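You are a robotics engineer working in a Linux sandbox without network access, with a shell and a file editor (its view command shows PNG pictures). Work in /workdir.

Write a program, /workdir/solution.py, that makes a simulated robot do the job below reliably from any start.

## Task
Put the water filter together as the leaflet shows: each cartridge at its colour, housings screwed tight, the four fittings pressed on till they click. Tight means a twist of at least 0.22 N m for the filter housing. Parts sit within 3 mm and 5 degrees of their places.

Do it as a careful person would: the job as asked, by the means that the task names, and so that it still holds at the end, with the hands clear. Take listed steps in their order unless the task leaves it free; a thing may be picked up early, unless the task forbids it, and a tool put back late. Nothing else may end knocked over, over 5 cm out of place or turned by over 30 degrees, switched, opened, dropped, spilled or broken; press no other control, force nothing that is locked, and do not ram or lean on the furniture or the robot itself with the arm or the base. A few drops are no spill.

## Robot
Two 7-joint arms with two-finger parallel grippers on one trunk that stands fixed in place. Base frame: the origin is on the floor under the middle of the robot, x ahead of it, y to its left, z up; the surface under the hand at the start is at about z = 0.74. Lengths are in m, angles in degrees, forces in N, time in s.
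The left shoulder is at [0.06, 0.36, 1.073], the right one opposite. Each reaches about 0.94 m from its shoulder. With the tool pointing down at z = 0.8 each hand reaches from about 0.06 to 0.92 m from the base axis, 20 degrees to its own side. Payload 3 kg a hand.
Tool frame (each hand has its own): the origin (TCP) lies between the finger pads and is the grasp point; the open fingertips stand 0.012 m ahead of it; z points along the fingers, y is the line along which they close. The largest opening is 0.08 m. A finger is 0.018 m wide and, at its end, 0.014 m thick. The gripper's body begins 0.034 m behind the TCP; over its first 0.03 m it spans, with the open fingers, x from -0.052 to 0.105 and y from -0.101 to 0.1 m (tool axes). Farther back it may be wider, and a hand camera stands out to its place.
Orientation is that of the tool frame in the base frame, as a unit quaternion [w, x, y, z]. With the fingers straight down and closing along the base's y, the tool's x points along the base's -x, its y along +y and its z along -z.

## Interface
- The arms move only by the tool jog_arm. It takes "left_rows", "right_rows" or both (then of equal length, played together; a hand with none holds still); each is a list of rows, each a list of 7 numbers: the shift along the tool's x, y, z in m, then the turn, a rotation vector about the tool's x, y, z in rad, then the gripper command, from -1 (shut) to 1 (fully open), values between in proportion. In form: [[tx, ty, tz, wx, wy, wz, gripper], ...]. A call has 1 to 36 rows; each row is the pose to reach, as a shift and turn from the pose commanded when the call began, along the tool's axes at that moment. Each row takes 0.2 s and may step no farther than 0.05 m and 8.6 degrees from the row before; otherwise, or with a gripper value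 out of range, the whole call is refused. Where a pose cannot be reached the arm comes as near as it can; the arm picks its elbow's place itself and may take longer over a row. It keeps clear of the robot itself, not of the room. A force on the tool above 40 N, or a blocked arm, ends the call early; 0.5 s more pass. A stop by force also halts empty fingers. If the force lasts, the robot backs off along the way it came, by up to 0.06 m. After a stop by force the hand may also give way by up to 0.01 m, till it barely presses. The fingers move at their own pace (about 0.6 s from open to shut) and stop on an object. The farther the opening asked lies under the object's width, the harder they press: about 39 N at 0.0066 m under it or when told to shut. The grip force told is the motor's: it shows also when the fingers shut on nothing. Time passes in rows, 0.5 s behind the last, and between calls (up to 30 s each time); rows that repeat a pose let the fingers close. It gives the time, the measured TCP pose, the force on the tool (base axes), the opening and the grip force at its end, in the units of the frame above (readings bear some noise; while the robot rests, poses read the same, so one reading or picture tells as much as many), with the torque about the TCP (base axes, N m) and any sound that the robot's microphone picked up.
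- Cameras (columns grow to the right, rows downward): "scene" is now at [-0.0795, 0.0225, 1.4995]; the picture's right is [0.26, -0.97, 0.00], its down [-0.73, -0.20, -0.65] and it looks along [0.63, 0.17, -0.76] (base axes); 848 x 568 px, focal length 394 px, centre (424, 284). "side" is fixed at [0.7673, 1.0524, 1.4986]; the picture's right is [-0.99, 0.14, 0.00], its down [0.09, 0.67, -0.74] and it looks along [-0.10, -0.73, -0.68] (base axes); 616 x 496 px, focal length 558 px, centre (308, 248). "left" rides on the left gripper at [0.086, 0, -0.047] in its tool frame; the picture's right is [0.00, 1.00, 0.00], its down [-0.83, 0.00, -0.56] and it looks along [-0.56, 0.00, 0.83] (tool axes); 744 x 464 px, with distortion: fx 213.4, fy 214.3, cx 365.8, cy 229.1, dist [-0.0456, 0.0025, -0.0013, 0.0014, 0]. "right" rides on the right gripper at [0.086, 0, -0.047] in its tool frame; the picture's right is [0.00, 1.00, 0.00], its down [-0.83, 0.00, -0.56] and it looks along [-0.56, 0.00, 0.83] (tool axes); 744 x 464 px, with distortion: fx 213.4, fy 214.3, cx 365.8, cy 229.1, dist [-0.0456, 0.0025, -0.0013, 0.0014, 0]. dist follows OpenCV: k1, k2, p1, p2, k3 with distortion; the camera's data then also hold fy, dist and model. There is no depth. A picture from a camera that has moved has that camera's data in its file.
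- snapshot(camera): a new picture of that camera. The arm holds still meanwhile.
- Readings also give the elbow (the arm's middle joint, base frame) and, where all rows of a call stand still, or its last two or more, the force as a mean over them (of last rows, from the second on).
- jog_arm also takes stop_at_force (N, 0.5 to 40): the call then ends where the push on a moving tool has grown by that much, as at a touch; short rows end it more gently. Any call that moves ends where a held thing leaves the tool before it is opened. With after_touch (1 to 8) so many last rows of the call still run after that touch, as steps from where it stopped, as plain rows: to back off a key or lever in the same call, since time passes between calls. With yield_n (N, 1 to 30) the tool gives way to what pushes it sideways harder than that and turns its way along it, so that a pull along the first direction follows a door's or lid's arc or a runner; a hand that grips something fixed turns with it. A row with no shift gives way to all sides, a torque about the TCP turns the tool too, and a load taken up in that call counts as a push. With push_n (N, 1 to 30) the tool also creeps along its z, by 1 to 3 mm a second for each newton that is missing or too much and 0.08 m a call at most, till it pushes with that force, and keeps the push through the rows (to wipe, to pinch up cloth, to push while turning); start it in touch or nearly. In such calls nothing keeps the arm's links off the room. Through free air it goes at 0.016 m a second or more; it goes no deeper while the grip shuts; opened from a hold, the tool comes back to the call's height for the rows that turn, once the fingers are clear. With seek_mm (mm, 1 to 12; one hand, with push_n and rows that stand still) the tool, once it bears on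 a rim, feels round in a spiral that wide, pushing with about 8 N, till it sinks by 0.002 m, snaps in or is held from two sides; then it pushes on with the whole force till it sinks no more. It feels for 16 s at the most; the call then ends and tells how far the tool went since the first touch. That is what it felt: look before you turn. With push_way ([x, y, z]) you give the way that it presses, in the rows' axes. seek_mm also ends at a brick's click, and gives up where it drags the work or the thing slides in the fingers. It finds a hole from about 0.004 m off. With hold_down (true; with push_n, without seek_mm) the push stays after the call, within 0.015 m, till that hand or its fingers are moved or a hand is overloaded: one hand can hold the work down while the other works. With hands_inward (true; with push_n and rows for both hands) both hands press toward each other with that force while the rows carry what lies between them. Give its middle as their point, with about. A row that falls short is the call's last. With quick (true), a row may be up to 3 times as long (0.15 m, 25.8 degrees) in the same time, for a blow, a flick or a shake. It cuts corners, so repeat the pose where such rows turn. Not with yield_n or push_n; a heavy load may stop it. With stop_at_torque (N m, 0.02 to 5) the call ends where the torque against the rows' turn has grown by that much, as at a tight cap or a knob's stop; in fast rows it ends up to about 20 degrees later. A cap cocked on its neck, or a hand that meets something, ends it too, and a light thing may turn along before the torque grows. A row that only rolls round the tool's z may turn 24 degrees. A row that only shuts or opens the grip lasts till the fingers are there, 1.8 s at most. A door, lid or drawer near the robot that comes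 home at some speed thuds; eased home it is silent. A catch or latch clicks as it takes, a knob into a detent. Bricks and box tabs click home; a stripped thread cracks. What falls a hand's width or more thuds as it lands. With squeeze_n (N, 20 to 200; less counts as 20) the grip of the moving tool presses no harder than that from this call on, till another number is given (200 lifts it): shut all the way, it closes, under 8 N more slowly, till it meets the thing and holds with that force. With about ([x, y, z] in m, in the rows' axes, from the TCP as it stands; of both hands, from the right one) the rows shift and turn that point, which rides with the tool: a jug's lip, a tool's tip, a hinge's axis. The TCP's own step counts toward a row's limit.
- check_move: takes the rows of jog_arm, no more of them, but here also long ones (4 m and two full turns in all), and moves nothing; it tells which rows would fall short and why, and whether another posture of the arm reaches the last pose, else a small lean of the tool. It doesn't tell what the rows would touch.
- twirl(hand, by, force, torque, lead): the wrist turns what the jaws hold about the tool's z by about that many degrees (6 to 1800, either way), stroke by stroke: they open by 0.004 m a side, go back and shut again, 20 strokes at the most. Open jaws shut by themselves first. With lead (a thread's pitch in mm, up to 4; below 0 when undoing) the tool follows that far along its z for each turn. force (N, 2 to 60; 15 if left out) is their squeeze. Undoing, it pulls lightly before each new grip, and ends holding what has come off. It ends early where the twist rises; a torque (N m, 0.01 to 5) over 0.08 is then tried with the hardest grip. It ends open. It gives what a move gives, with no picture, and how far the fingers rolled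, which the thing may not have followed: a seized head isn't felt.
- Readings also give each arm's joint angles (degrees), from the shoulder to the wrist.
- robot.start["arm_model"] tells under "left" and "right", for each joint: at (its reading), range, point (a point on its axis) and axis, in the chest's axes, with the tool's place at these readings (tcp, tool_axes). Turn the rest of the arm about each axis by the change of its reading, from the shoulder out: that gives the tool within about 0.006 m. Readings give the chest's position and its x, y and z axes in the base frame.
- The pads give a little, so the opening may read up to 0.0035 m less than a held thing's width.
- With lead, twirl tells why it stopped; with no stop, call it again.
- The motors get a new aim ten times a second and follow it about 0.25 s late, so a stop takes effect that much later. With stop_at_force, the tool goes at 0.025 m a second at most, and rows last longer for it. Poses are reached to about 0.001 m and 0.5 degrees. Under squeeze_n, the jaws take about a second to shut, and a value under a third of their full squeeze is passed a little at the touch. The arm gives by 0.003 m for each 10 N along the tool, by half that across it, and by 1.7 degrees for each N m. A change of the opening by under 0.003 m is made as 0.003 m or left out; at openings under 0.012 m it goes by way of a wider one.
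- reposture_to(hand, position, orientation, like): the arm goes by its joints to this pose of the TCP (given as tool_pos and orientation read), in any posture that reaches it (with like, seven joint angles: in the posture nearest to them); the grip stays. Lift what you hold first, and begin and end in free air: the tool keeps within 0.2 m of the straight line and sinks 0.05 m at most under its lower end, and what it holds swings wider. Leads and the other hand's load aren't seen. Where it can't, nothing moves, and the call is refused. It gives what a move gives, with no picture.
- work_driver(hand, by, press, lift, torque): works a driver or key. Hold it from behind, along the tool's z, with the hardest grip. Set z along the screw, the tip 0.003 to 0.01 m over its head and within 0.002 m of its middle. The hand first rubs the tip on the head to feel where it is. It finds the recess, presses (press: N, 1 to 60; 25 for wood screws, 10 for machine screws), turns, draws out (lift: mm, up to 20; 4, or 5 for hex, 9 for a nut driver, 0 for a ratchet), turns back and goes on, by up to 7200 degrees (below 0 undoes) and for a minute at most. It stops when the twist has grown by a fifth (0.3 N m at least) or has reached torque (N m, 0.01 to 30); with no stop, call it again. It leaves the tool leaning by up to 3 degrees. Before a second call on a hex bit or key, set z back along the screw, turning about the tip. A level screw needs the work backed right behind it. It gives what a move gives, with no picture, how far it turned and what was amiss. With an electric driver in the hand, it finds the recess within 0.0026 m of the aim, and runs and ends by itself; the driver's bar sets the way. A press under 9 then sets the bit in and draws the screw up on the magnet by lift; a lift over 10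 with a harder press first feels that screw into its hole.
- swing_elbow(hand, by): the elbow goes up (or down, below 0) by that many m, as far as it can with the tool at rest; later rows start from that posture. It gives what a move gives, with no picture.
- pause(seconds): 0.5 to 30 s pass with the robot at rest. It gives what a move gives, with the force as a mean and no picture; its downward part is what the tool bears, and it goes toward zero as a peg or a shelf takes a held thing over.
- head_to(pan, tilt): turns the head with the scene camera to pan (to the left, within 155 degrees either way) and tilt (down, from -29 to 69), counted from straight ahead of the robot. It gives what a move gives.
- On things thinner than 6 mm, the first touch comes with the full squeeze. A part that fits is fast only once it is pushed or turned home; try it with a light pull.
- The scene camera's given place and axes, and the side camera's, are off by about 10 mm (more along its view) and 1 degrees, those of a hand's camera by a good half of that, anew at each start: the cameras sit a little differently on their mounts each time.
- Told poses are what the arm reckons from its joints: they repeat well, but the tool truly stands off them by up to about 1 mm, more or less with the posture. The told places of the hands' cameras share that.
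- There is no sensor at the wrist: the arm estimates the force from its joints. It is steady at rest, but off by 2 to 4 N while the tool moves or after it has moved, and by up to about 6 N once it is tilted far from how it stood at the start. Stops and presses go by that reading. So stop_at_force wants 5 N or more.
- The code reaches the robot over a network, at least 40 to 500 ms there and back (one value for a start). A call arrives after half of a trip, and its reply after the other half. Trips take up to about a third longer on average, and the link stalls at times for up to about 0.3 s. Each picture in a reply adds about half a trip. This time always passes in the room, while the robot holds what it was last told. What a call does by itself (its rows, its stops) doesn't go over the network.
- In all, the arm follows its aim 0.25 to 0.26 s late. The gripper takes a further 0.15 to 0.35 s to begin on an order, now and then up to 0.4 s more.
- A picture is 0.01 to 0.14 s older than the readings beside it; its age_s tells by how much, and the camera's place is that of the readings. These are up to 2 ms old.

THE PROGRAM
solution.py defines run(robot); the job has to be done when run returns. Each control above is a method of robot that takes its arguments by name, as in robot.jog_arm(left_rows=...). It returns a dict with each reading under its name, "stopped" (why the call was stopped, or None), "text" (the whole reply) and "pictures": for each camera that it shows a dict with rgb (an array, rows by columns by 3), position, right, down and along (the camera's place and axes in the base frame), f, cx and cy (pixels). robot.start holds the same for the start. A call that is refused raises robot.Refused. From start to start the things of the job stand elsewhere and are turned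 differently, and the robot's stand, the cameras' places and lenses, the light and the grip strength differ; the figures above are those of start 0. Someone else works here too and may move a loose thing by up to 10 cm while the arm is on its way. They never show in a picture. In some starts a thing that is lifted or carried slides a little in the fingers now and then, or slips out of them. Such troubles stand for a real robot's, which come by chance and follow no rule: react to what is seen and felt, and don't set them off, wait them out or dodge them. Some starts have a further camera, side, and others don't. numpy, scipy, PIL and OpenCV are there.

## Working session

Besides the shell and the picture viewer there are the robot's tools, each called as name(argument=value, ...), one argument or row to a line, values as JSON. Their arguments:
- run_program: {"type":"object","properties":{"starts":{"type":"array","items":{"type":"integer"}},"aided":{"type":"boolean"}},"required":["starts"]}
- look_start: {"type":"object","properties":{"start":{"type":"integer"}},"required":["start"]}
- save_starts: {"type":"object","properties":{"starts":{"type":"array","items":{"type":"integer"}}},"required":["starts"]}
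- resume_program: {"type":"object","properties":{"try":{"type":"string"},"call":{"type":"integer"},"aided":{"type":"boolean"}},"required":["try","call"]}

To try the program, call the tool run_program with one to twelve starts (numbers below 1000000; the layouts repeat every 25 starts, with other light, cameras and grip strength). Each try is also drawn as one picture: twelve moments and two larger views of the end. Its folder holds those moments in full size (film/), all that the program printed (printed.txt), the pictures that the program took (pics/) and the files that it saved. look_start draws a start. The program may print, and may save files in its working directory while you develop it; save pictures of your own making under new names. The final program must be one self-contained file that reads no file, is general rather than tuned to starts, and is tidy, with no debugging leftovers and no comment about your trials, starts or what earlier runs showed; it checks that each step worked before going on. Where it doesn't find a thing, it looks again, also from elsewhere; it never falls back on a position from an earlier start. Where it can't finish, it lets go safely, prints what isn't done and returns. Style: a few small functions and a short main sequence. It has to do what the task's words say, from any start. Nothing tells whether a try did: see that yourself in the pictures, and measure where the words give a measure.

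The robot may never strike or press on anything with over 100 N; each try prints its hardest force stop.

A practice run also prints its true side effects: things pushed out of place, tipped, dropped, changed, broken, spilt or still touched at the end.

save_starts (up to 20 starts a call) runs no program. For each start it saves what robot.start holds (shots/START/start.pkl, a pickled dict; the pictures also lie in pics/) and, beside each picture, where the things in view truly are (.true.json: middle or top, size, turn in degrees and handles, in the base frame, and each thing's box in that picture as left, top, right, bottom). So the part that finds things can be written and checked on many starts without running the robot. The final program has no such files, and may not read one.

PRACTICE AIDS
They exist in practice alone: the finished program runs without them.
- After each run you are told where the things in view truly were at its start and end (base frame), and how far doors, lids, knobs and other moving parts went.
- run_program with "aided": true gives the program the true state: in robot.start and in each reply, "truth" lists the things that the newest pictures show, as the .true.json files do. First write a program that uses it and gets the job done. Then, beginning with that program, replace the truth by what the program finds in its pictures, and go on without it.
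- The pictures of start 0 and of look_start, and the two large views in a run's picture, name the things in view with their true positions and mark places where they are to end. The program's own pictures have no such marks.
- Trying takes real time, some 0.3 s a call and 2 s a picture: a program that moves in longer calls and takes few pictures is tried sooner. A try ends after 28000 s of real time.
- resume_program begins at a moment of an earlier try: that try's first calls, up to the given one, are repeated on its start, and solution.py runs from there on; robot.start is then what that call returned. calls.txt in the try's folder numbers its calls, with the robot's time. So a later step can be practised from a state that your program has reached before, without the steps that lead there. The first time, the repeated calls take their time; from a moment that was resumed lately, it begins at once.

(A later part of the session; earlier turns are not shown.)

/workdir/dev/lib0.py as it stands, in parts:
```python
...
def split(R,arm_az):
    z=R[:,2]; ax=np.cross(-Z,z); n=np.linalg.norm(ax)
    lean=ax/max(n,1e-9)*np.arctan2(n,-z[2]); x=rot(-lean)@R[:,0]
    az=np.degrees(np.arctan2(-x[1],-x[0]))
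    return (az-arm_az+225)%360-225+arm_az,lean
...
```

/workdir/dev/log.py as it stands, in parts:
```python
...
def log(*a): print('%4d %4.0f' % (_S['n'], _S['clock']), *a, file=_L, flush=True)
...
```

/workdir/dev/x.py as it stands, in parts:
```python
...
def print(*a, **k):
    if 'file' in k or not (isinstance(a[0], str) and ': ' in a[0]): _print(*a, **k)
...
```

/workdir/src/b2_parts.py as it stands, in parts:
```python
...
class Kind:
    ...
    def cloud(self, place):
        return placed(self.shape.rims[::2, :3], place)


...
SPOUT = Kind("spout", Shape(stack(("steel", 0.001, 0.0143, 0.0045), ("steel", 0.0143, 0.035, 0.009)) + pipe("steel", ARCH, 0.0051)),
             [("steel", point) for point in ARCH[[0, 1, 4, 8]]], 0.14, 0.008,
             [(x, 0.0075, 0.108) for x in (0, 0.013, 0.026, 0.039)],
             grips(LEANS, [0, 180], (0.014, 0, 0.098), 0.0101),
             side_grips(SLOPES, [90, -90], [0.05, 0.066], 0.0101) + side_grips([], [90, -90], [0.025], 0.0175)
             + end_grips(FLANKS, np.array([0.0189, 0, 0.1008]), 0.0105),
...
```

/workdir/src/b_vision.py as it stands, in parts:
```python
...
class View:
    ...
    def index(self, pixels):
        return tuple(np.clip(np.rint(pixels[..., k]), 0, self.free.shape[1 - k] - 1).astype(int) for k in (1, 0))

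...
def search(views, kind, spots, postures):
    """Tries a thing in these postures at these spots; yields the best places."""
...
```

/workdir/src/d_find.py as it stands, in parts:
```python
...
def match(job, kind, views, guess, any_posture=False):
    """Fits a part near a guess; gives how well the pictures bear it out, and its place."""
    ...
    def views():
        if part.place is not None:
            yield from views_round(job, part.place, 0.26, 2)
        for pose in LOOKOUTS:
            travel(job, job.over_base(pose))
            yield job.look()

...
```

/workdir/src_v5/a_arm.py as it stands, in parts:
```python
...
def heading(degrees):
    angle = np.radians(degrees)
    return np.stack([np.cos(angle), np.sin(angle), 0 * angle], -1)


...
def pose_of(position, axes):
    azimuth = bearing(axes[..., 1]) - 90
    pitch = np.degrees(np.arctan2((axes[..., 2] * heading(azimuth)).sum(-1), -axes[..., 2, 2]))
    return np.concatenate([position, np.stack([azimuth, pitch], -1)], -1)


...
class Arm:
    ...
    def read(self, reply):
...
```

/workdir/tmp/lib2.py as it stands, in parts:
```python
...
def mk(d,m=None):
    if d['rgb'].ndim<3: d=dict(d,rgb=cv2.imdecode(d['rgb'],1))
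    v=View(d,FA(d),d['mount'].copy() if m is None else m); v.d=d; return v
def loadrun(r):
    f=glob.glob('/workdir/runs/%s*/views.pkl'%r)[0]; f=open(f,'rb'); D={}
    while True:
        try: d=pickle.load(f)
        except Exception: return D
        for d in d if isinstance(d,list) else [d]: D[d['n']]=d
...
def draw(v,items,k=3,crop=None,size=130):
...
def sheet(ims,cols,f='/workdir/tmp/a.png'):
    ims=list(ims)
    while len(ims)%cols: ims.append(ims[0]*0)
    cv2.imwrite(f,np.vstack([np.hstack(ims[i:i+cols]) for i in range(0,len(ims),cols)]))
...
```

```bash
cd /workdir && python - <<'E'
import glob,re,numpy as np
rows=[]
for f in sorted(glob.glob('runs/05[012]*/log.txt'))+sorted(glob.glob('runs/044*/log.txt')):
    s=open(f).read(); o=[]
    for sec in re.split(r'=====',s):
        if not sec.startswith(' housing') or 'tight True' not in sec: continue
        i=sec.index('tight True'); b0=re.findall(r'base \w+ \[.*?, ([-\d.]+)\] \[',sec[:i]); b1=re.findall(r'base \w+ \[.*?, ([-\d.]+)\] \[',sec[i:])
        st=re.findall(r'stroke ([-\d.]+) z \S+ (\w+) (\S+)',sec)
        o.append('%s %s d%.1f'%(re.search(r'tight True (\d+)',sec)[1],' '.join('%.0f/%s'%(float(a),t.replace('0.','.')) for a,r,t in st if r=='False'),float(b1[0])-float(b0[-1]) if b0 and b1 else 99))
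    print(f.split('start')[1][:-8],' | '.join(o))
E
```

```text
75 917 96/-.27 8/-.02 1/-.18 d-0.1 | 926 114/-.56 0/-.2 d0.1 | 911 95/-.19 4/-.7 d-0.2
77 926 96/-.62 7/.06 7/-.07 4/-.94 d0.3 | 1029 104/-.46 15/-.63 95/-.81 3/-.67 d-0.3 | 911 98/-.61 1/-.24 d0.3
78 931 48/.05 103/-.67 14/-.33 2/-.45 d-0.1 | 78 96/-.24 7/.01 7/-.08 6/-.48 7/-.28 11/-.47 8/-.26 11/.04 13/-.43 11/-.29 11/-.04 9/-.27 3/-.93 d-1.6 | 909 95/-.08 2/-.21 d-0.2
79 912 95/-.04 5/.06 d-0.1 | 911 96/-.27 2/-.01 d0.3 | 927 101/-.04 12/.57 2/-.81 d0.1
80 909 96/-.41 1/-.02 d0.1
81 911 95/-.1 4/-.32 d-0.1 | 913 95/.0 6/-.08 d-0.1 | 2 98/-.24 12/-.25 10/-.05 11/.13 10/.36 2/-.14 d1.7
82 908 94/-.5 2/-.12 d0.1 | 908 95/-.42 1/.04 d0.1 | 913 96/.03 5/-.05 d0.3
83 27 96/-.4 8/-.24 7/.07 8/-.18 8/-.04 9/-.08 13/-.01 5/-.42 d-1.5 | 922 99/-.36 10/-.11 1/-.34 d-0.2 | 909 94/-.13 3/.02 d-0.5
84 913 95/.06 6/-.18 d-0.1 | 909 95/-.11 2/-.08 d0.1
85 915 101/-.15 2/-.72 d0.2 | 912 95/-.06 5/-.05 d0.0 | 914 96/-.51 6/-.23 d0.2
86 920 97/-.15 6/-.11 5/-.62 d0.0 | 922 95/-.33 7/-.38 7/-.26 1/-.26 d0.1 | 908 95/-.42 1/-.27 d0.1
87 910 96/-.38 0/-.65 d0.0 | 34 95/-.07 8/-.41 7/.03 8/-.45 8/-.41 8/-.24 11/-.37 11/-.17 4/-.11 d-1.9 | 964 16/-.3 19/-.57 1/-.38 d0.4
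88 910 94/-.12 4/-.5 d-0.1 | 914 97/-.06 5/.02 d0.2 | 928 96/-.06 18/-.44 1/-.11 d0.2
89 913 98/-.6 2/-.66 d-1.3 | 913 97/-.24 4/-.57 d0.1 | 924 96/-.08 15/-.19 1/-.53 d0.4
90 
91 919 104/-.37 3/-.51 d0.0 | 914 101/-.5 1/-.5 d-0.0 | 918 95/-.56 8/-.17 3/-1.01 d-0.1
93 891 78/-.49 1/-.37 d0.7 | 908 95/-.48 1/-.09 d0.1
94 920 95/-.02 9/-.03 4/-.08 d-0.0 | 909 96/-.3 1/-.91 d-0.0 | 915 98/.02 5/-.05 d-0.6
95 860 39/.17 6/-.26 3/-.47 d0.7 | 909 96/-.36 2/-.13 d0.0 | 913 100/-.59 1/-.22 d-1.6
96 94 96/-.08 7/-.23 7/-.31 7/.11 6/.04 9/.08 31/-.14 10/-.21 10/.07 16/.06 35/-.21 9/-.29 8/-.01 8/-.36 8/-.32 9/-.26 8/-.16 14/-.44 13/-.36 11/-.41 13/-.32 16/.08 14/-.02 13/-.32 1/.05 d-4.4 | 909 95/-.28 2/-.08 d0.1 | 917 104/-.38 1/-.6 d0.5
97 920 96/-.03 7/-.1 4/-.08 d-0.1 | 923 95/.05 13/-.51 3/-.65 d0.1 | 918 105/-.43 1/-.35 d0.7
98 909 97/-.68 0/-.07 d0.0 | 909 96/-.31 1/.31 d-0.1 | 910 96/-.61 2/-.05 d-0.1
100 912 95/-.25 5/.02 d-0.1 | 51 95/-.2 6/-.36 6/-.17 6/-.29 6/-.15 8/.02 17/.03 14/.0 22/.03 8/-.33 9/-.32 10/-.12 8/-.18 10/-.05 7/.21 7/-.36 9/-.18 10/-.31 14/-.48 13/-.57 10/-.17 4/-.29 d-2.4 | 926 97/-.07 16/-.24 1/-.3 d0.7
101 915 102/-.6 1/-.41 d-0.5 | 911 98/-.97 1/-.1 d0.3 | 913 96/-.02 5/-.1 d-0.2
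102 910 97/-.44 1/-.6 d-0.5 | 971 97/-.56 59/-.08 3/-.16 d298.2 | 913 96/-.1 5/.06 d-0.3
103 910 96/-.44 2/-.14 d-0.1 | 913 96/-.37 5/-.2 d0.2 | 929 103/-.16 13/-.28 1/-.64 d-0.2
104 910 94/-.11 4/.02 d-0.0 | 912 96/-.03 4/-.11 d-0.1 | 924 99/-.49 11/.02 2/-.24 d0.3
105 913 99/-.39 2/-.13 d-0.1 | 908 95/-.44 1/-.03 d-0.1 | 911 95/-.3 4/-.8 d-1.4
106 912 96/-.13 4/-.42 d-0.0 | 65 96/-.15 7/-.12 8/-.17 8/-.06 7/.14 9/-.23 10/.09 16/.17 15/-.46 10/-.51 4/-.14 d-4.0 | 914 100/.15 2/.09 d-0.1
107 910 94/-.13 4/-.37 d-0.1 | 28 97/.18 8/.0 8/-.02 8/.02 10/-.3 13/-.25 11/.18 18/.1 13/-.38 10/-.03 10/-.11 8/.15 8/.08 8/.37 9/-.02 9/-.06 8/.31 12/-.12 12/-.2 4/-.03 d-0.8 | 915 101/-.11 2/-.58 d-0.5
108 69 97/.15 6/-.04 8/-.19 7/.02 7/-.33 9/.18 14/.13 22/-.08 10/-.3 12/-.22 2/.13 d-2.0 | 919 95/.07 9/-.17 3/-.52 d0.1 | 920 95/.16 8/.04 5/.01 d-0.5
109 930 96/-.46 6/-.58 7/-.28 7/-.41 2/-.06 d-4.3 | 912 95/-.16 5/-.35 d0.2 | 1027 96/-.1 3/-.03 d-0.8
90 914 96/-.09 5/.39 d-0.2 | 913 95/.0 4/.19 d-0.1 | 912 94/.14 6/-.07 d-0.5
93 912 97/-.13 3/-.61 d-0.3 | 909 97/-.99 0/.03 d-1.5 | 909 95/-.12 2/-.25 d-0.1
54 928 96/.04 19/.07 1/-.14 d-0.1 | 911 96/-.18 3/.07 d0.1 | 937 96/.12 14/-.76 14/-.25 0/-.04 d-1.7
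56 912 95/.13 5/-.61 d-0.1 | 909 96/-.54 0/-.12 d-0.2 | 926 112/-.25 2/-.04 d0.2
58 926 96/-.93 8/-.36 8/-.43 2/-.56 d1.2 | 908 94/-.15 2/-.54 d0.1 | 911 95/-.2 4/-.76 d0.4
63 913 96/-.36 5/-.37 d-0.1 | 937 96/-.04 13/-.61 15/-.05 1/-.83 d-0.1 | 911 94/.01 5/-.18 d0.3
64 911 97/-.45 2/-.07 d0.0 | 911 97/-.41 2/-.11 d0.2 | 911 95/.04 4/-.18 d0.1
66 910 97/-.3 1/-.29 d0.0 | 913 100/-.23 1/-.2 d-0.0 | 913 93/-.16 7/-.02 1/.08 d0.1
68 913 97/.01 4/.02 d0.0 | 916 101/.12 3/-.52 d0.2 | 911 95/-.21 4/.19 d-0.3
69 912 96/-.2 4/-.03 d-0.1 | 916 102/-.33 2/-.52 d-0.0 | 954 97/-.07 25/-.04 18/-.61 1/-.38 d-0.0
70 69 96/-.15 7/-.32 6/-.34 6/-.25 7/-.36 9/-.32 9/-.36 9/-.12 9/-.44 12/-.52 10/-.35 9/-.31 2/-.42 d-0.0 | 921 97/-.01 7/-.1 5/-.02 d0.0 | 913 96/-.13 5/-.68 d0.2
71 914 97/-.26 5/-.19 d-0.1 | 82 96/-.7 8/-.37 8/-.25 8/-.26 9/-.26 9/-.24 9/-.24 14/-.39 12/-.51 10/-.45 12/-.06 11/-.55 6/-.26 d0.8 | 926 95/.05 7/.0 7/-.18 5/-.16 d0.4
72 908 95/-.26 1/-.69 d-0.1 | 907 94/-.37 1/-.61 d-0.0 | 920 107/-.36 1/-.56 d0.5
74 912 95/-.04 5/-.28 d0.0 | 912 96/-.24 4/-.43 d0.1 | 907 95/-.69 0/-.4 d0.3
```

```bash
cd /workdir && python - <<'E'
exec(open('/workdir/tmp/lib2.py').read())
D=loadrun('052_start106'); ims=[]
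for n in (603,613,617,628,631,642,646,657):
    d=D[n]; v=mk(d); p=d['load'] if d['load'] is not None else d['place']
    nxt=D[min(k for k in D if k>n)]
    ims.append(draw(v,[(SPOUT.shape,p)],1.6,SPOUT.cloud(p).mean(0),280)); print(n,p,pose_of(*d['tool']))
sheet(ims,4)
E
sed -n '608,664p' runs/052_start106/calls.txt | cut -c1-200 | grep -i "force" | head -20
```

```text
603 [  0.832    0.664    0.748  146.0227  -2.7943  -4.1463] [  0.8133   0.6763   0.8894 -33.8712  10.2647]
613 [  0.4971   0.2304   0.7673 132.678    0.1099  -0.1794] [  0.4876   0.2402   0.8655 -47.3219   5.0409]
617 [  0.5632   0.1623   0.8019 133.1833   0.2983  -0.3546] [  0.5567   0.1678   0.9167 -46.8361  -8.558 ]
628 [  0.4972   0.23     0.7669 133.1201   0.0073   0.145 ] [  0.4917   0.2361   0.8818 -46.8992  -8.6872]
631 [  0.562    0.1611   0.8022 133.0031  -0.2101  -0.0695] [  0.5562   0.1683   0.9149 -47.0253  -3.1882]
642 [  0.4973   0.2286   0.7666 132.7537  -0.425    0.0285] [  0.4918   0.2362   0.8793 -47.2754  -3.0965]
646 [  0.5619   0.1616   0.8018 133.3082  -0.0394  -0.1283] [  0.5558   0.1683   0.9292 -46.7142  -4.8778]
657 [  0.4972   0.2298   0.7673 133.0406   0.3137  -0.1517] [  0.4911   0.2357   0.8948 -46.982   -5.1205]
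```

View /workdir/tmp/a.png

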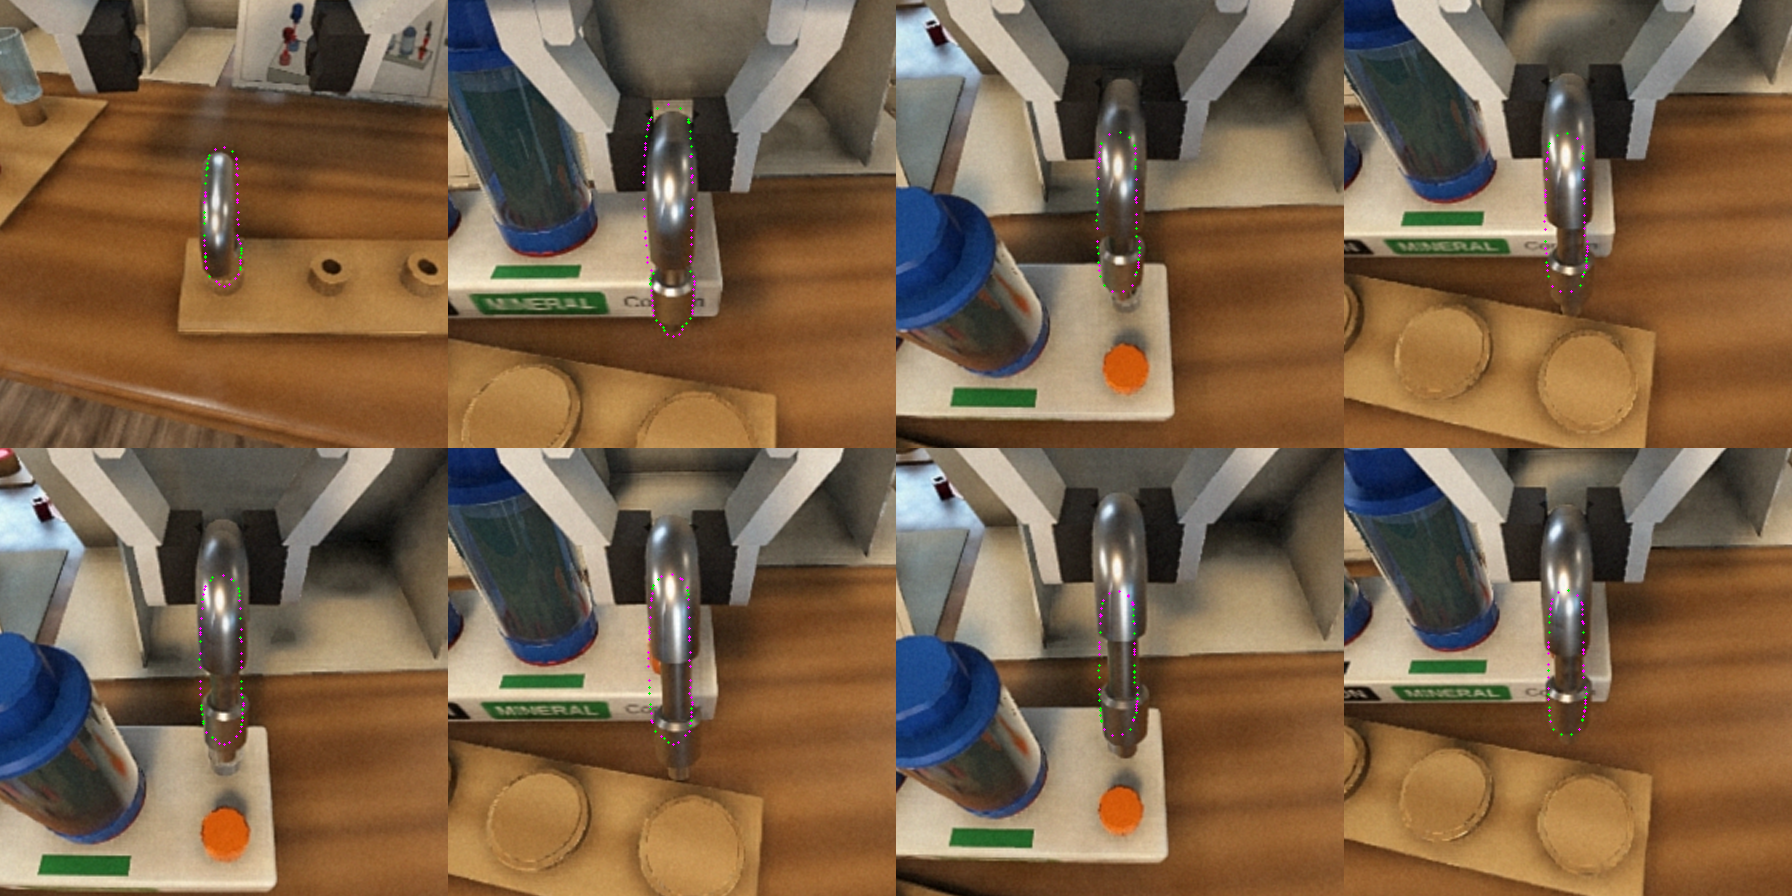

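```bash
cd /workdir && grep -l "torque" dev/*.py; for f in $(grep -l "torque" dev/e*.py dev/x*.py); do echo "--- $f"; cat $f | cut -c1-220; done | head -90; grep -l "stop_at_torque\|twirl" runs/0[0-2]*/solution.py | head -20
```

```text
dev/e11.py
dev/e12.py
dev/e15.py
dev/e16.py
dev/lib0.py
dev/log.py
dev/x3.py
dev/x5.py
--- dev/e11.py
def run(robot):
    L=Arm(robot,'left')
    def show(tag,name='filter housing'):
        d=L.snap(tag)
        t=min(things(d,name),key=lambda t:np.linalg.norm(np.array(t['centre'])-L.p))
        b=things(d,'filter base'); c=things(d,'sedi')
        print('  >>',tag,t['tilt'],t['centre'],t['foot_top_z'],t['yaw'],b and (b[0]['centre'],b[0]['yaw']),c and c[0]['foot_top_z'])
    L.g=-1
    for k in range(9):
        L.jog([[0,0,0,0,0,np.radians(20*j),-1] for j in range(1,8)] ,push_n=8,stop_at_torque=.35); L.rep('turn'); show(f't{k}')
        if L.last['stopped']: break
        p=L.p; L.jog([[0,0,0,0,0,0,op(.066)]]); 
        L.jog([[0,0,0,0,0,-np.radians(20*j),op(.066)] for j in range(1,8)]); L.jog([[0,0,0,0,0,0,-1]]); L.rep('back')
    L.call('pause',seconds=1); L.rep('pause')
--- dev/e12.py
def run(robot):
    L=Arm(robot,'left'); L.g=-1
    def show(tag,name='filter housing'):
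        d=robot.snapshot(camera='left')
        t=min(things(d,name),key=lambda t:np.linalg.norm(np.array(t['centre'])-L.p))
        b=things(d,'filter base')
        print(tag,'az %.1f'%split(L.R,0)[0],'T',L.last['left_ft_torque'],'F',L.last['left_ft_force'],t['foot_top_z'],t['yaw'],b and b[0]['yaw'],(L.last['stopped'] or '')[:60],L.extra())
    show('0')
    for k in range(20):
        L.jog([[0,0,0,0,0,np.radians(j),-1] for j in (2,4,4,4,4)]); show(k)
--- dev/e15.py
def run(robot):
    L=Arm(robot,'left')
    def show(tag,name='filter housing'):
        d=robot.snapshot(camera='left')
        t=min(things(d,name),key=lambda t:np.linalg.norm(np.array(t['centre'])-L.p))
        b=things(d,'filter base')
        print(tag,'az %.1f'%split(L.R,0)[0],L.p,t['tilt'],t['foot_top_z'],t['yaw'],b and (b[0]['centre'],b[0]['yaw']))
    show('0')
    for k,by in enumerate((100,600,600,100)):
        L.call('twirl',hand='left',by=by,force=30,torque=.3,lead=4); print(L.last['text'].split('left_tool_pos')[0][:500], [l for l in L.last['text'].split('\n') if not l.startswith(('left_','right_','chest','head ','clo
    print(list(L.last))
--- dev/e16.py
def run(robot):
    L=Arm(robot,'left'); rep=Arm.rep; Arm.rep=lambda s,t='':None
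    def show(tag,name='filter housing'):
        d=robot.snapshot(camera='left')
        t=min(things(d,name),key=lambda t:np.linalg.norm(np.array(t['centre'])-L.p))
        b=things(d,'filter base')
        print(tag,'az %.1f'%split(L.R,0)[0],L.p[2],L.last['left_ft_torque'][2],L.last['left_ft_force'],t['foot_top_z'],t['yaw'],b and (b[0]['yaw']),(L.last['stopped'] or '')[:30],L.extra())
    L.jog([[0,0,0,0,0,0,op(.07)]]); L.g=op(.07); p=L.p.copy(); p[2]=.872; L.go(p,down(0),hold=2); L.jog([[0,0,0,0,0,0,-1]],squeeze_n=200); L.g=-1; show('0')
    L.jog([[0,0,0,0,0,0,-1]]*8,push_n=10); show('push')
    for k in range(2):
        L.jog([[0,0,0,0,0,np.radians(3*j),-1] for j in range(1,9)],push_n=10,stop_at_torque=.3); show('slow')
    for k in range(4):
        L.jog([[0,0,0,0,0,np.radians(j),-1] for j in (2,4,4,4)],push_n=10); show('on')
    for k in range(5):
        L.jog([[0,0,0,0,0,np.radians(j),-1] for j in (2,4,4,4)],push_n=28); show('hard')
--- dev/x3.py

def _run(robot):
    job = restore(robot, STATE); arm = job.arm; part = job.load.part; job.load=None
    def truth(tag):
        o=_S.get('last'); job.look(); t=min([t for t in _S['truth'] if 'filter housing' in t['name']], key=lambda t: np.linalg.norm(t['centre'][:2]-job.base[:2]))
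        log(tag, t['centre'], t['yaw'], t['tilt'], r3(arm.position,4), o and o['left_ft_torque'], o and o['left_ft_force'], o and o.get('stopped'))
    truth('start')
    for _ in range(8):
        start = job.over_base([*part.seat[:2], 0.096, -32, 0])
        arm.grip(0.068)
        arm.go(start, spin=110, quick=True)
        arm.grip(0)
        arm.move(arm.pose - [0, 0, 0, 116, 0], spin=100 if _<6 else 27, push_n=10, stop_at_torque=0.5)
        truth('turn')
        if arm.stopped: break
    for k in range(14):
        arm.move(lifted(arm.pose,.001), speed=.005, stop_at_force=30); truth('pull')
        if arm.stopped: break
    _S['job']=None
--- dev/x5.py

def run(robot):
    robot = _R(robot); job = restore(robot, STATE); arm = job.arm
    part = job.load.part
    home = job.load.pose_for(job.target(part))
    def show(tag):
        o = _S['last']; print(tag, 'dz %.1f' % (1000 * (arm.position - home[:3])[2]), r3(1000 * (arm.position - home[:3])[:2], 1), o['left_ft_force'], o['left_ft_torque'], o['left_joint angles'], o['left_elbow'], o['stop
    print(r3(home), r3(job.bench))
    for h in (.026, .022, .019, .016, .012):
        arm.move(lifted(home, h), speed=.01); show(h)
        if arm.stopped: break
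    for c in ('scene', 'side', 'left'):
        try: robot.snapshot(camera=c)
        except Exception as e: pass
runs/015_start3/solution.py
runs/021_start3/solution.py
runs/022_start3/solution.py
runs/023_start3/solution.py
runs/024_start3/solution.py
runs/025_start0/solution.py
runs/025_start14/solution.py
runs/025_start21/solution.py
runs/025_start4/solution.py
runs/026_start14/solution.py
runs/027_start14/solution.py
runs/028_start14/solution.py
runs/029_start21/solution.py
```

```bash
cd /workdir && python - <<'E'
import glob,re,numpy as np
for f in sorted(glob.glob('runs/0[345]*/log.txt')):
    s=open(f).read()
    if '===== spout' not in s: continue
    s=s[s.index('===== spout'):]; s=re.split('TROUBLE',s)[0]
    o=[]
    for m in re.finditer(r'(\d+) +\d+   load (\w+) \(\[(.*?)\], \'(.*?)\'\) \S+ ?(.*)',s):
        e=re.search(r'err \[(.*?)\].*tilt (\d+)',m[4]); e2=re.search(r'err \[(.*?)\]',m[5])
        big=e and np.abs(np.array(e[1].split(','),float)).max()>2.6
        if m[2]=='SLID' or big: o.append('%s %s %s %s -> %s'%(m[1],m[2],m[3],e and e[1]+' t'+e[2],m[5][22:70]))
    print(f[5:-8],len(re.findall('load ',s)),*o[:3],sep='\n    ' if o else ' ',end='\n' if o else '; ')
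E
```

```text
032_start0 0; 032_start14
    2
    748 ok 0.1 -2.2, -0.9, 2.9 t2 -> 
    751 ok 0.09 -1.7, -0.5, 2.7 t2 -> 
032_start21
    2
    791 ok 0.2 -3.7, -0.1, -1.7 t5 -> 
    794 ok 0.26 -4.0, 0.5, -1.6 t5 -> 
032_start4
    2
    594 ok 0.08 -2.3, -0.3, 5.5 t3 -> 
    597 ok 0.07 -1.9, -0.7, 5.9 t3 -> 
032_start7
    2
    968 ok 0.28 6.2, -9.4, 2.2 t6 -> 
    971 ok 0.27 6.2, -8.6, 2.0 t6 -> 
032_start9 2; 037_start0
    2
    513 ok 0.28 -2.4, 2.9, -0.0 t3 -> 
037_start23 2; 037_start30 2; 037_start7 2; 038_start26 0; 038_start27
    2
    1201 ok 0.25 -2.2, 2.7, -0.7 t2 -> 
038_start28 0; 038_start33
    1
    2353 SLID 0.16 -1.3, 0.9, 0.2 t1 -> 144 -1 -2]err [-0.9, -0.1, -1.2] yaw -0.1 tilt 1
038_start35 0; 038_start37
    2
    1001 SLID 0.17 -1.3, 0.4, -0.0 t0 -> 136 -2 -1]err [-0.2, -0.7, -1.9] yaw 0.3 tilt 0
038_start40 0; 038_start42 1; 044_start54
    2
    604 SLID 0.3 -2.0, 2.4, 1.9 t1 -> 134 -1 -1]err [-0.1, -0.7, -1.0] yaw -0.2 tilt 1
044_start56 2; 044_start58
    2
    514 SLID 0.3 -1.3, 1.1, 0.2 t1 -> 145 -1 -2]err [-0.3, 0.1, -0.3] yaw -0.0 tilt 1
044_start63
    2
    518 SLID 0.29 0.1, -0.1, -0.1 t1 -> 131 -2 -2]err [1.1, -1.6, -1.7] yaw -0.4 tilt 1
044_start66
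    3
    559 SLID 0.28 0.2, -0.8, 2.6 t2 -> 135 1 1]err [-1.3, -0.0, 3.1] yaw -0.3 tilt 2
    562 SLID 0.22 2.9, -4.4, 3.6 t1 -> 135 0 -0]err [-0.4, -0.7, 0.9] yaw 0.4 tilt 1
044_start68 2; 044_start70 2; 044_start71 2; 044_start72
    9
    584 SLID 0.34 0.8, -0.5, -0.5 t1 -> 128 -2 -2]err [1.6, -0.7, -1.3] yaw -0.5 tilt 1
    627 ok 0.3 7.9, -2.9, -4.9 t12 -> 
    630 ok 0.23 7.8, -3.4, -4.8 t12 -> 
044_start74 2; 050_start75 2; 050_start77
    2
    799 SLID 0.27 -0.1, 0.9, 0.0 t1 -> 131 -2 -1]err [0.8, 0.3, -0.8] yaw -0.4 tilt 1
050_start78 0; 050_start79 0; 050_start80
    3
    1520 SLID 0.3 -0.8, 1.0, -0.8 t1 -> 132 -2 -2]err [0.2, 0.5, -2.1] yaw 0.4 tilt 1
050_start81 0; 050_start82 0; 050_start83
    3
    621 SLID 0.15 -0.1, 1.7, 0.7 t0 -> 141 -1 -1]err [0.9, 0.1, -2.0] yaw 0.5 tilt 0
050_start84
    2
    858 SLID 0.1 0.1, 0.1, 0.8 t1 -> 137 -2 -2]err [0.2, -1.4, -0.4] yaw -0.5 tilt 1
050_start85 0; 050_start86 2; 051_start87
    2
    664 SLID 0.25 -0.9, 0.2, -0.2 t1 -> 135 -1 -1]err [0.3, -1.0, -1.9] yaw 0.1 tilt 1
051_start88
    2
    760 SLID 0.26 -1.3, 1.3, 0.0 t1 -> 131 -1 -1]err [0.1, 0.7, -1.4] yaw 0.3 tilt 1
051_start89 2; 051_start91 0; 051_start93 0; 051_start94 0; 051_start95 0; 051_start96 0; 051_start97 0; 051_start98 2; 052_start100
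    2
    640 SLID 0.31 None -> 129 -0 -0]
052_start101
    3
    521 SLID 0.22 None -> 139 -1 -2]
    525 SLID 0.32 None -> 139 -1 -1]
052_start102
    2
    586 SLID 0.11 None -> 69 -1 0]
052_start103 2; 052_start104 0; 052_start105
    2
    513 SLID 0.25 None -> 129 -2 -1]
052_start106
    8
    613 SLID 0.23 None -> 133 -10 -9]
    628 SLID 0.19 None -> 133 4 4]
    642 SLID 0.19 None -> 133 -2 -1]
052_start107 2; 052_start108 2; 052_start109 2; 052_start90 2; 052_start93 2; 
```

```bash
cd /workdir && for r in 015 016 017 021 022 023 024; do echo "--- $r"; cut -c1-190 runs/${r}_start3/printed.txt | grep -v "^ *$" | tail -24; done | head -150
```

```text
--- 015
turn t 180.5 [0.7223 0.3547 0.8866] F [-3.2, 3.7, 5.4] T [-0.58, -0.18, -0.1] w 0.0536 39.9 q [ -23   35   26  101  -20   49 -173]  []
  >> t0 0 [0.723, 0.355, 0.841] [0.787, 0.895] 57.0 ([0.656, 0.292, 0.765], -137.0) [0.777, 0.867]
back t 186.3 [0.723  0.3539 0.8837] F [1.7, -0.4, 3.0] T [-0.15, 0.23, 0.01] w 0.0536 40.4 q [ -1  32   2 101  -2  46 -44]  []
turn t 188.6 [0.7214 0.3548 0.8823] F [-4.4, 1.6, 7.6] T [-0.48, -0.08, -0.03] w 0.0536 40.0 q [ -24   36   28  101  -21   48 -172]  []
  >> t1 0 [0.723, 0.355, 0.839] [0.785, 0.893] -83.0 ([0.656, 0.292, 0.765], -137.0) [0.777, 0.867]
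back t 194.0 [0.7227 0.3545 0.8796] F [2.0, 2.0, 3.1] T [-0.24, 0.02, -0.02] w 0.054 39.8 q [ -2  33   3 101  -2  46 -43]  []
turn t 196.4 [0.7221 0.3544 0.8783] F [-5.2, 2.2, 8.2] T [-0.4, -0.03, -0.04] w 0.054 39.8 q [ -25   37   29  101  -23   48 -171]  []
  >> t2 0 [0.723, 0.355, 0.838] [0.784, 0.892] 137.0 ([0.656, 0.292, 0.765], -137.0) [0.777, 0.867]
back t 202.4 [0.7224 0.3549 0.8759] F [1.7, 1.5, 0.6] T [-0.38, 0.15, 0.07] w 0.0543 40.2 q [ -3  33   4 101  -3  46 -43]  []
turn t 204.7 [0.7227 0.3544 0.8747] F [-0.8, 0.5, 7.6] T [-0.44, 0.18, -0.16] w 0.0543 40.2 q [ -26   38   30  100  -24   48 -170]  []
  >> t3 0 [0.723, 0.355, 0.836] [0.782, 0.89] -3.0 ([0.656, 0.292, 0.765], -137.0) [0.777, 0.867]
back t 210.5 [0.7225 0.3543 0.8724] F [1.4, -0.2, 1.4] T [0.04, 0.07, 0.05] w 0.0543 40.2 q [ -3  34   4 101  -4  45 -42]  []
turn t 212.8 [0.7224 0.3541 0.8707] F [-0.6, 2.9, 6.7] T [-0.51, 0.19, -0.21] w 0.0543 40.2 q [ -27   38   30  100  -24   48 -170]  []
  >> t4 0 [0.723, 0.355, 0.835] [0.781, 0.889] -143.0 ([0.656, 0.292, 0.765], -137.0) [0.777, 0.867]
back t 218.4 [0.7224 0.3545 0.8685] F [-0.5, 2.1, 1.4] T [-0.33, -0.11, -0.17] w 0.054 39.9 q [ -4  34   5 101  -4  44 -42]  []
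turn t 221.7 [0.7225 0.3543 0.8671] F [-0.8, 1.9, 7.2] T [-0.48, -0.02, -0.15] w 0.054 39.1 q [ -27   39   31  100  -25   48 -170]  []
  >> t5 0 [0.723, 0.355, 0.833] [0.779, 0.887] 76.0 ([0.656, 0.292, 0.765], -137.0) [0.777, 0.867]
back t 227.6 [0.7226 0.3546 0.8639] F [0.8, 0.0, 2.5] T [-0.29, 0.36, -0.14] w 0.054 40.6 q [ -4  34   6 101  -4  45 -42]  []
turn t 229.3 [0.7222 0.3555 0.8632] F [-0.5, 2.7, 0.9] T [-0.33, -0.19, -0.07] w 0.0538 39.5 q [ -16   36   18  101  -15   46 -103] 5 (left hand): the torque grew by the amount asked; the co
  >> t6 0 [0.723, 0.355, 0.833] [0.779, 0.887] 10.0 ([0.648, 0.302, 0.765], -145.0) [0.776, 0.866]
pause t 231.1 [0.7223 0.3554 0.8632] F [-0.4, 4.5, 0.4] T [-0.41, 0.05, -0.08] w 0.0538 39.2 q [ -16   36   18  101  -15   46 -104]  []
--- 016
0 az -44.8 T [-0.29, 0.36, -0.14] F [0.8, 0.0, 2.5] [0.779, 0.887] 76.0 -137.0  []
0 az -49.2 T [-0.47, 0.52, -0.11] F [1.9, 1.6, 1.6] [0.779, 0.887] 72.0 -137.0  []
1 az -53.2 T [-0.18, -0.02, -0.03] F [1.1, 1.2, 1.5] [0.779, 0.887] 68.0 -137.0  []
2 az -57.2 T [-0.69, 0.65, -0.06] F [2.7, 2.6, 2.1] [0.779, 0.887] 64.0 -137.0  []
3 az -61.2 T [-0.68, 0.47, -0.1] F [0.2, 1.4, 2.6] [0.779, 0.887] 60.0 -137.0  []
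4 az -65.3 T [0.06, 0.04, -0.02] F [3.9, 0.8, 0.8] [0.779, 0.887] 56.0 -137.0  []
5 az -68.9 T [-0.02, 0.22, -0.06] F [1.4, -0.1, 1.4] [0.779, 0.887] 52.0 -137.0  []
6 az -73.2 T [0.06, -0.29, 0.07] F [-0.2, 0.5, 0.8] [0.779, 0.887] 48.0 -137.0  []
7 az -76.9 T [-0.41, 0.89, -0.17] F [3.3, 2.2, 2.8] [0.779, 0.887] 44.0 -137.0  []
8 az -80.9 T [-0.34, 0.63, -0.06] F [1.2, 2.4, 2.9] [0.779, 0.887] 41.0 -137.0  []
9 az -85.1 T [0.0, -0.71, -0.15] F [-0.8, 0.6, 1.0] [0.779, 0.887] 37.0 -137.0  []
10 az -89.4 T [-0.31, 0.42, -0.13] F [2.6, 1.8, 2.6] [0.779, 0.887] 33.0 -137.0  []
11 az -92.8 T [0.04, -0.43, -0.07] F [2.7, 0.7, 1.0] [0.779, 0.887] 29.0 -137.0  []
12 az -96.9 T [-0.29, 0.86, -0.05] F [3.7, 1.1, 2.5] [0.779, 0.887] 26.0 -137.0  []
13 az -100.9 T [-0.2, 0.4, -0.13] F [1.7, 1.8, 2.5] [0.779, 0.887] 22.0 -137.0  []
14 az -104.9 T [-0.17, 0.21, -0.09] F [1.1, 4.7, 2.6] [0.779, 0.887] 18.0 -137.0  []
15 az -108.7 T [-0.2, 0.02, 0.14] F [0.9, 3.5, 1.7] [0.778, 0.886] 14.0 -137.0  []
16 az -112.0 T [-0.24, 0.29, 0.52] F [0.6, -0.5, 2.7] [0.778, 0.886] 12.0 -137.0  []
17 az -116.7 T [-0.07, -0.52, 0.27] F [-1.4, 0.5, 1.6] [0.778, 0.886] 7.0 -140.0  []
18 az -120.5 T [-0.17, 0.09, 0.3] F [2.4, -0.1, 0.2] [0.778, 0.886] 4.0 -144.0  []
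19 az -124.2 T [-0.12, -0.04, 0.51] F [3.6, -0.7, -0.7] [0.778, 0.886] 0.0 -147.0  []
--- 017
  >> e2 0 [0.764, 0.617, 0.876] [0.858, 0.894] -130.0 [0.656, 0.292, 0.765]
go err 0.0010 0.18 t 173.8 [0.7843 0.3879 0.854 ] F [2.2, 0.1, 1.5] T [-0.14, 0.15, 0.09] w 0.0281 39.9 q [ 22  48 -28  87  12  45  63]  []
go err 0.0005 0.33 t 175.7 [0.7837 0.389  0.8216] F [2.2, 1.3, 2.5] T [-0.25, 0.07, 0.07] w 0.0281 39.6 q [ 21  51 -27  87  13  42  63]  []
  >> e3 0 [0.784, 0.389, 0.81] [0.792, 0.828] -111.0 [0.656, 0.292, 0.765]
go err 0.0006 0.35 t 178.1 [0.7839 0.3891 0.8118] F [1.9, 1.0, 2.0] T [-0.1, 0.03, 0.04] w 0.0281 39.7 q [ 20  52 -26  86  14  42  63]  []
  >> ep0 0 [0.784, 0.388, 0.8] [0.782, 0.818] -111.0 [0.656, 0.292, 0.765]
go err 0.0002 0.43 t 179.9 [0.7836 0.3888 0.8082] F [1.1, 4.2, 1.1] T [-0.3, -0.02, 0.09] w 0.0281 40.0 q [ 21  52 -26  87  13  41  63]  []
  >> ep1 0 [0.784, 0.388, 0.796] [0.778, 0.814] -111.0 [0.656, 0.292, 0.765]
go err 0.0014 0.18 t 181.9 [0.7838 0.3888 0.8054] F [1.9, 4.8, 2.2] T [0.02, -0.11, 0.07] w 0.0281 39.8 q [ 20  53 -26  86  14  41  63]  []
  >> ep2 0 [0.784, 0.388, 0.794] [0.776, 0.811] -111.0 [0.656, 0.292, 0.765]
go err 0.0043 0.20 t 183.9 [0.784  0.3888 0.8053] F [-1.2, 4.3, 11.2] T [0.03, -0.04, 0.04] w 0.0281 40.2 q [ 20  53 -26  86  14  41  63]  []
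  >> ep3 0 [0.784, 0.388, 0.793] [0.776, 0.811] -111.0 [0.656, 0.292, 0.765]
go err 0.0063 0.43 t 186.1 [0.7839 0.3891 0.8043] F [-5.0, 6.2, 20.7] T [-0.03, 0.04, 0.09] w 0.0281 39.5 q [ 20  53 -26  86  14  40  63]  ['heard: snap']
  >> ep4 0 [0.784, 0.388, 0.792] [0.774, 0.81] -112.0 [0.656, 0.292, 0.765]
go err 0.0020 0.26 t 187.3 [0.784  0.3891 0.8043] F [-3.2, 6.0, 17.1] T [-0.14, 0.02, -0.13] w 0.0279 40.7 q [ 20  53 -26  86  13  41  63]  []
go err 0.0028 0.98 t 190.6 [0.7841 0.3894 0.8019] F [-3.2, 3.1, 13.9] T [-0.22, -0.13, 0.19] w 0.0283 39.9 q [ 15  50 -19  90  10  33  40]  []
  >> e4 0 [0.785, 0.388, 0.792] [0.775, 0.81] -112.0 [0.657, 0.291, 0.765]
go err 0.0015 0.35 t 192.2 [0.7842 0.3894 0.8017] F [-6.5, 2.0, 14.1] T [-0.26, -0.16, 0.23] w 0.0281 39.9 q [ 15  50 -18  90  10  33  38]  []
  >> fp0 0 [0.785, 0.388, 0.792] [0.775, 0.81] -112.0 [0.657, 0.291, 0.765]
go err 0.0035 0.55 t 193.9 [0.7855 0.3892 0.8014] F [-7.9, 0.3, 19.9] T [-0.28, -0.11, -0.03] w 0.0281 39.9 q [ 14  50 -18  90  10  33  38]  []
  >> fp1 0 [0.786, 0.388, 0.792] [0.775, 0.81] -112.0 [0.657, 0.292, 0.765]
go err 0.0020 0.32 t 195.2 [0.7855 0.3892 0.8014] F [-5.8, -0.6, 16.1] T [-0.33, -0.14, 0.0] w 0.0281 39.8 q [ 14  50 -18  90  10  33  38]  []
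go err 0.0093 1.13 t 198.4 [0.7858 0.3907 0.8422] F [1.1, 0.9, 1.1] T [-0.09, 0.06, -0.02] w 0.0483 0.0 q [ 16  46 -20  90   9  38  40]  []
  >> e5 0 [0.781, 0.394, 0.792] [0.775, 0.81] -110.0 [0.655, 0.295, 0.765]
--- 021
0 az -44.9 [0.7228 0.3548 0.888 ] 0 [0.789, 0.897] -162.0 ([0.656, 0.292, 0.765], -137.0)
clock: 185.6
 ['stops so far: 1, the hardest at 40 N', 'fingers rolled: 100.0', 'strokes: 2'] None [2.0, 1.2, 1.5] 0.0686
0 az -145.2 [0.7223 0.3546 0.8868] 0 [0.787, 0.895] 98.0 ([0.656, 0.292, 0.765], -137.0)
clock: 226.9
 ['stops so far: 1, the hardest at 40 N', 'fingers rolled: 600.0', 'strokes: 4'] None [0.6, 0.8, 1.8] 0.0688
1 az -205.5 [0.7226 0.3547 0.8822] 0 [0.781, 0.889] -143.0 ([0.656, 0.292, 0.765], -137.0)
clock: 257.5
 ['stops so far: 1, the hardest at 40 N', 'fingers rolled: 190.0', 'strokes: 2', 'stopped: the grip shut on nothing'] the grip shut on nothing [1.5, 1.2, 1.3] 0.035
2 az -35.5 [0.7241 0.356  0.8833] 0 [0.779, 0.887] 21.0 ([0.657, 0.293, 0.765], -137.0)
clock: 270.0
 ['stops so far: 1, the hardest at 40 N', 'fingers rolled: 1.0', 'strokes: 2', 'stopped: the twist at the wrist rose to the torque asked for'] the twist at the wrist rose to the torque asked
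3 az -45.8 [0.7242 0.3558 0.883 ] 0 [0.778, 0.886] 10.0 ([0.657, 0.294, 0.765], -137.0)
['stopped', 'text', 'clock', 'left_tool_pos', 'left_orientation', 'left_ft_force', 'left_mean force', 'left_ft_torque', 'left_gripper_width', 'left_finger_force', 'left_joint angles', 'left_
--- 022
0 az 0.2 0.8718 -0.15 [-0.1, -0.3, 0.8] [0.778, 0.886] 10.0 -137.0  []
push az 0.1 0.8717 0.06 [-4.2, -0.2, 9.8] [0.778, 0.886] 10.0 -137.0  []
slow az -0.9 0.8716 -0.58 [2.9, 0.7, 1.9] [0.778, 0.886] 10.0 -137.0 stopped in row 2 (left hand):  []
slow az -1.6 0.8716 -0.2 [1.5, 0.0, 2.8] [0.778, 0.886] 10.0 -137.0 stopped in row 2 (left hand):  []
on az -3.0 0.8714 0.84 [-1.9, -1.1, 12.0] [0.778, 0.886] 9.0 -137.0  []
on az -6.5 0.8715 1.08 [-0.2, 1.8, 9.4] [0.778, 0.886] 7.0 -137.0  []
on az -11.9 0.8716 0.34 [-1.9, 1.6, 12.4] [0.778, 0.886] 3.0 -142.0  []
on az -14.9 0.8713 0.94 [0.9, 1.9, 10.2] [0.778, 0.886] 3.0 -142.0  []
hard az -19.5 0.8715 0.51 [-2.3, 3.6, 28.0] [0.778, 0.886] 3.0 -142.0  []
hard az -23.2 0.8715 0.59 [4.1, -0.3, 27.0] [0.778, 0.886] 2.0 -142.0  []
hard az -28.6 0.8707 -0.04 [5.1, -1.0, 27.4] [0.778, 0.886] 2.0 -142.0  []
hard az -31.8 0.8686 0.44 [4.2, -3.2, 26.7] [0.778, 0.886] 2.0 -142.0  []
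hard az -35.6 0.8667 0.78 [-0.3, -3.7, 26.6] [0.778, 0.886] 2.0 -142.0  []
--- 023
 fit_housing, **dict.fromkeys(CARTRIDGES.values(), fit_cartridge)}.get(part.kind, fit_fitting)(job, part, home)
    ~~~~~~~~~~~~~~~~~~~~~~~~~~~~~~~~~~~~~~~~~~~~~~~~~~~~~~~~~~~~~~~~~~~~~~~~~~~~~~~~~~~~~~~~~~~~~~~~~~~~~~~~~~~~~~~~~~~~~~~^^^^^^^^^^^^^^^^^
  File "solution.py", line 834, in fit_seal
    raise Trouble("it does not go down the collar")
<run_path>.Trouble: it does not go down the collar
fitted 0
--- 024
seal it does not go down the collar
elbow the hand finds no room
fitted 11
```

```bash
cd /workdir && cat > tmp/t10.py <<'E'
exec(open('/workdir/tmp/lib2.py').read())
import re
for f in sorted(glob.glob('/workdir/runs/05[01]*/views.pkl'))+sorted(glob.glob('/workdir/runs/044*/views.pkl')):
    r=f.split('/')[-2]; D=loadrun(r); s=open(f[:-9]+'log.txt').read(); o=[]
    def rel(d,x):
        b=[t for t in d['truth'] if t['name']=='filter base']; H=[t for t in d['truth'] if t['name']=='filter housing']
        if not b or not H: return None
        c=np.array(b[0]['centre'][:2])+(x+.004)*heading(b[0]['yaw']+180)[:2]; h=min(H,key=lambda t:np.linalg.norm(t['centre'][:2]-c))
        return (h['yaw']-b[0]['yaw'],h['centre'][2]) if np.linalg.norm(h['centre'][:2]-c)<.01 else None
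    for sec in re.split(r'=====',s):
        if not sec.startswith(' housing') or 'tight True' not in sec: continue
        x=float(re.match(r' housing \[([-\d.]+)',sec)[1]); n=int(re.search(r'(\d+) +\d+   tight True',sec)[1])
        a=rel(D[max(k for k in D if k<n)],x); bs=[rel(D[k],x) for k in D if k>n]; bs=[b for b in bs if b]
        if a and bs: o.append('%+.0f: %.0f..%.0f (%d)'%(x*1000,-((bs[0][0]-a[0])%360)+1080,-((bs[-1][0]-a[0])%360)+1080,len(re.findall('stroke .*False',sec))))
    print(r[9:],' | '.join(o),flush=True)
E
python tmp/t10.py
```

```text
75 -88: 905..905 (3) | +88: 903..904 (2) | +0: 906..906 (2)
77 -88: 907..907 (4) | +88: 907..908 (4) | +0: 902..902 (2)
78 -88: 760..760 (4) | +88: 908..908 (13) | +0: 907..907 (2)
79 -88: 902..902 (2) | +88: 903..903 (2) | +0: 908..908 (3)
80 +0: 907..906 (2)
81 -88: 903..902 (2) | +88: 903..902 (2) | +0: 902..902 (6)
82 -88: 905..904 (2) | +88: 902..901 (2) | +0: 902..902 (2)
83 -88: 907..906 (8) | +88: 904..904 (3) | +0: 902..901 (2)
84 -88: 907..906 (2) | +88: 908..908 (2)
85 -88: 907..907 (2) | +88: 897..897 (2) | +0: 907..908 (2)
86 -88: 906..906 (3) | +88: 903..903 (4) | +0: 907..907 (2)
87 -88: 908..907 (2) | +88: 908..908 (9) | +0: 907..907 (3)
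88 -88: 907..906 (2) | +88: 903..902 (2) | +0: 905..905 (3)
89 -88: 906..906 (2) | +88: 907..906 (2) | +0: 907..906 (3)
90 
91 -88: 907..906 (2) | +88: 904..904 (2) | +0: 906..906 (3)
93 -88: 911..911 (2) | +88: 904..904 (2)
94 -88: 901..901 (3) | +88: 908..907 (2) | +0: 899..899 (2)
95 -88: 872..871 (3) | +88: 908..908 (2) | +0: 904..904 (2)
96 -88: 902..902 (25) | +88: 902..902 (2) | +0: 906..906 (2)
97 -88: 902..902 (3) | +88: 908..908 (3) | +0: 907..907 (2)
98 -88: 906..906 (2) | +88: 907..907 (2) | +0: 906..906 (2)
54 -88: 906..906 (3) | +88: 906..906 (2) | +0: 901..900 (4)
56 -88: 906..905 (2) | +88: 903..903 (2) | +0: 904..904 (2)
58 -88: 908..908 (4) | +88: 908..908 (2) | +0: 908..908 (2)
63 -88: 907..907 (2) | +88: 908..908 (4) | +0: 902..902 (2)
64 -88: 907..908 (2) | +88: 911..911 (2) | +0: 907..907 (2)
66 -88: 906..906 (2) | +88: 903..903 (2) | +0: 901..901 (3)
68 -88: 902..902 (2) | +88: 912..912 (2) | +0: 907..907 (2)
69 -88: 903..903 (2) | +88: 907..907 (2) | +0: 908..907 (4)
70 -88: 908..907 (13) | +88: 903..902 (3) | +0: 905..905 (2)
71 -88: 906..906 (2) | +88: 906..906 (13) | +0: 902..902 (4)
72 -88: 907..907 (2) | +88: 908..908 (2) | +0: 906..906 (2)
74 -88: 903..903 (2) | +88: 907..907 (2) | +0: 906..906 (2)
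```

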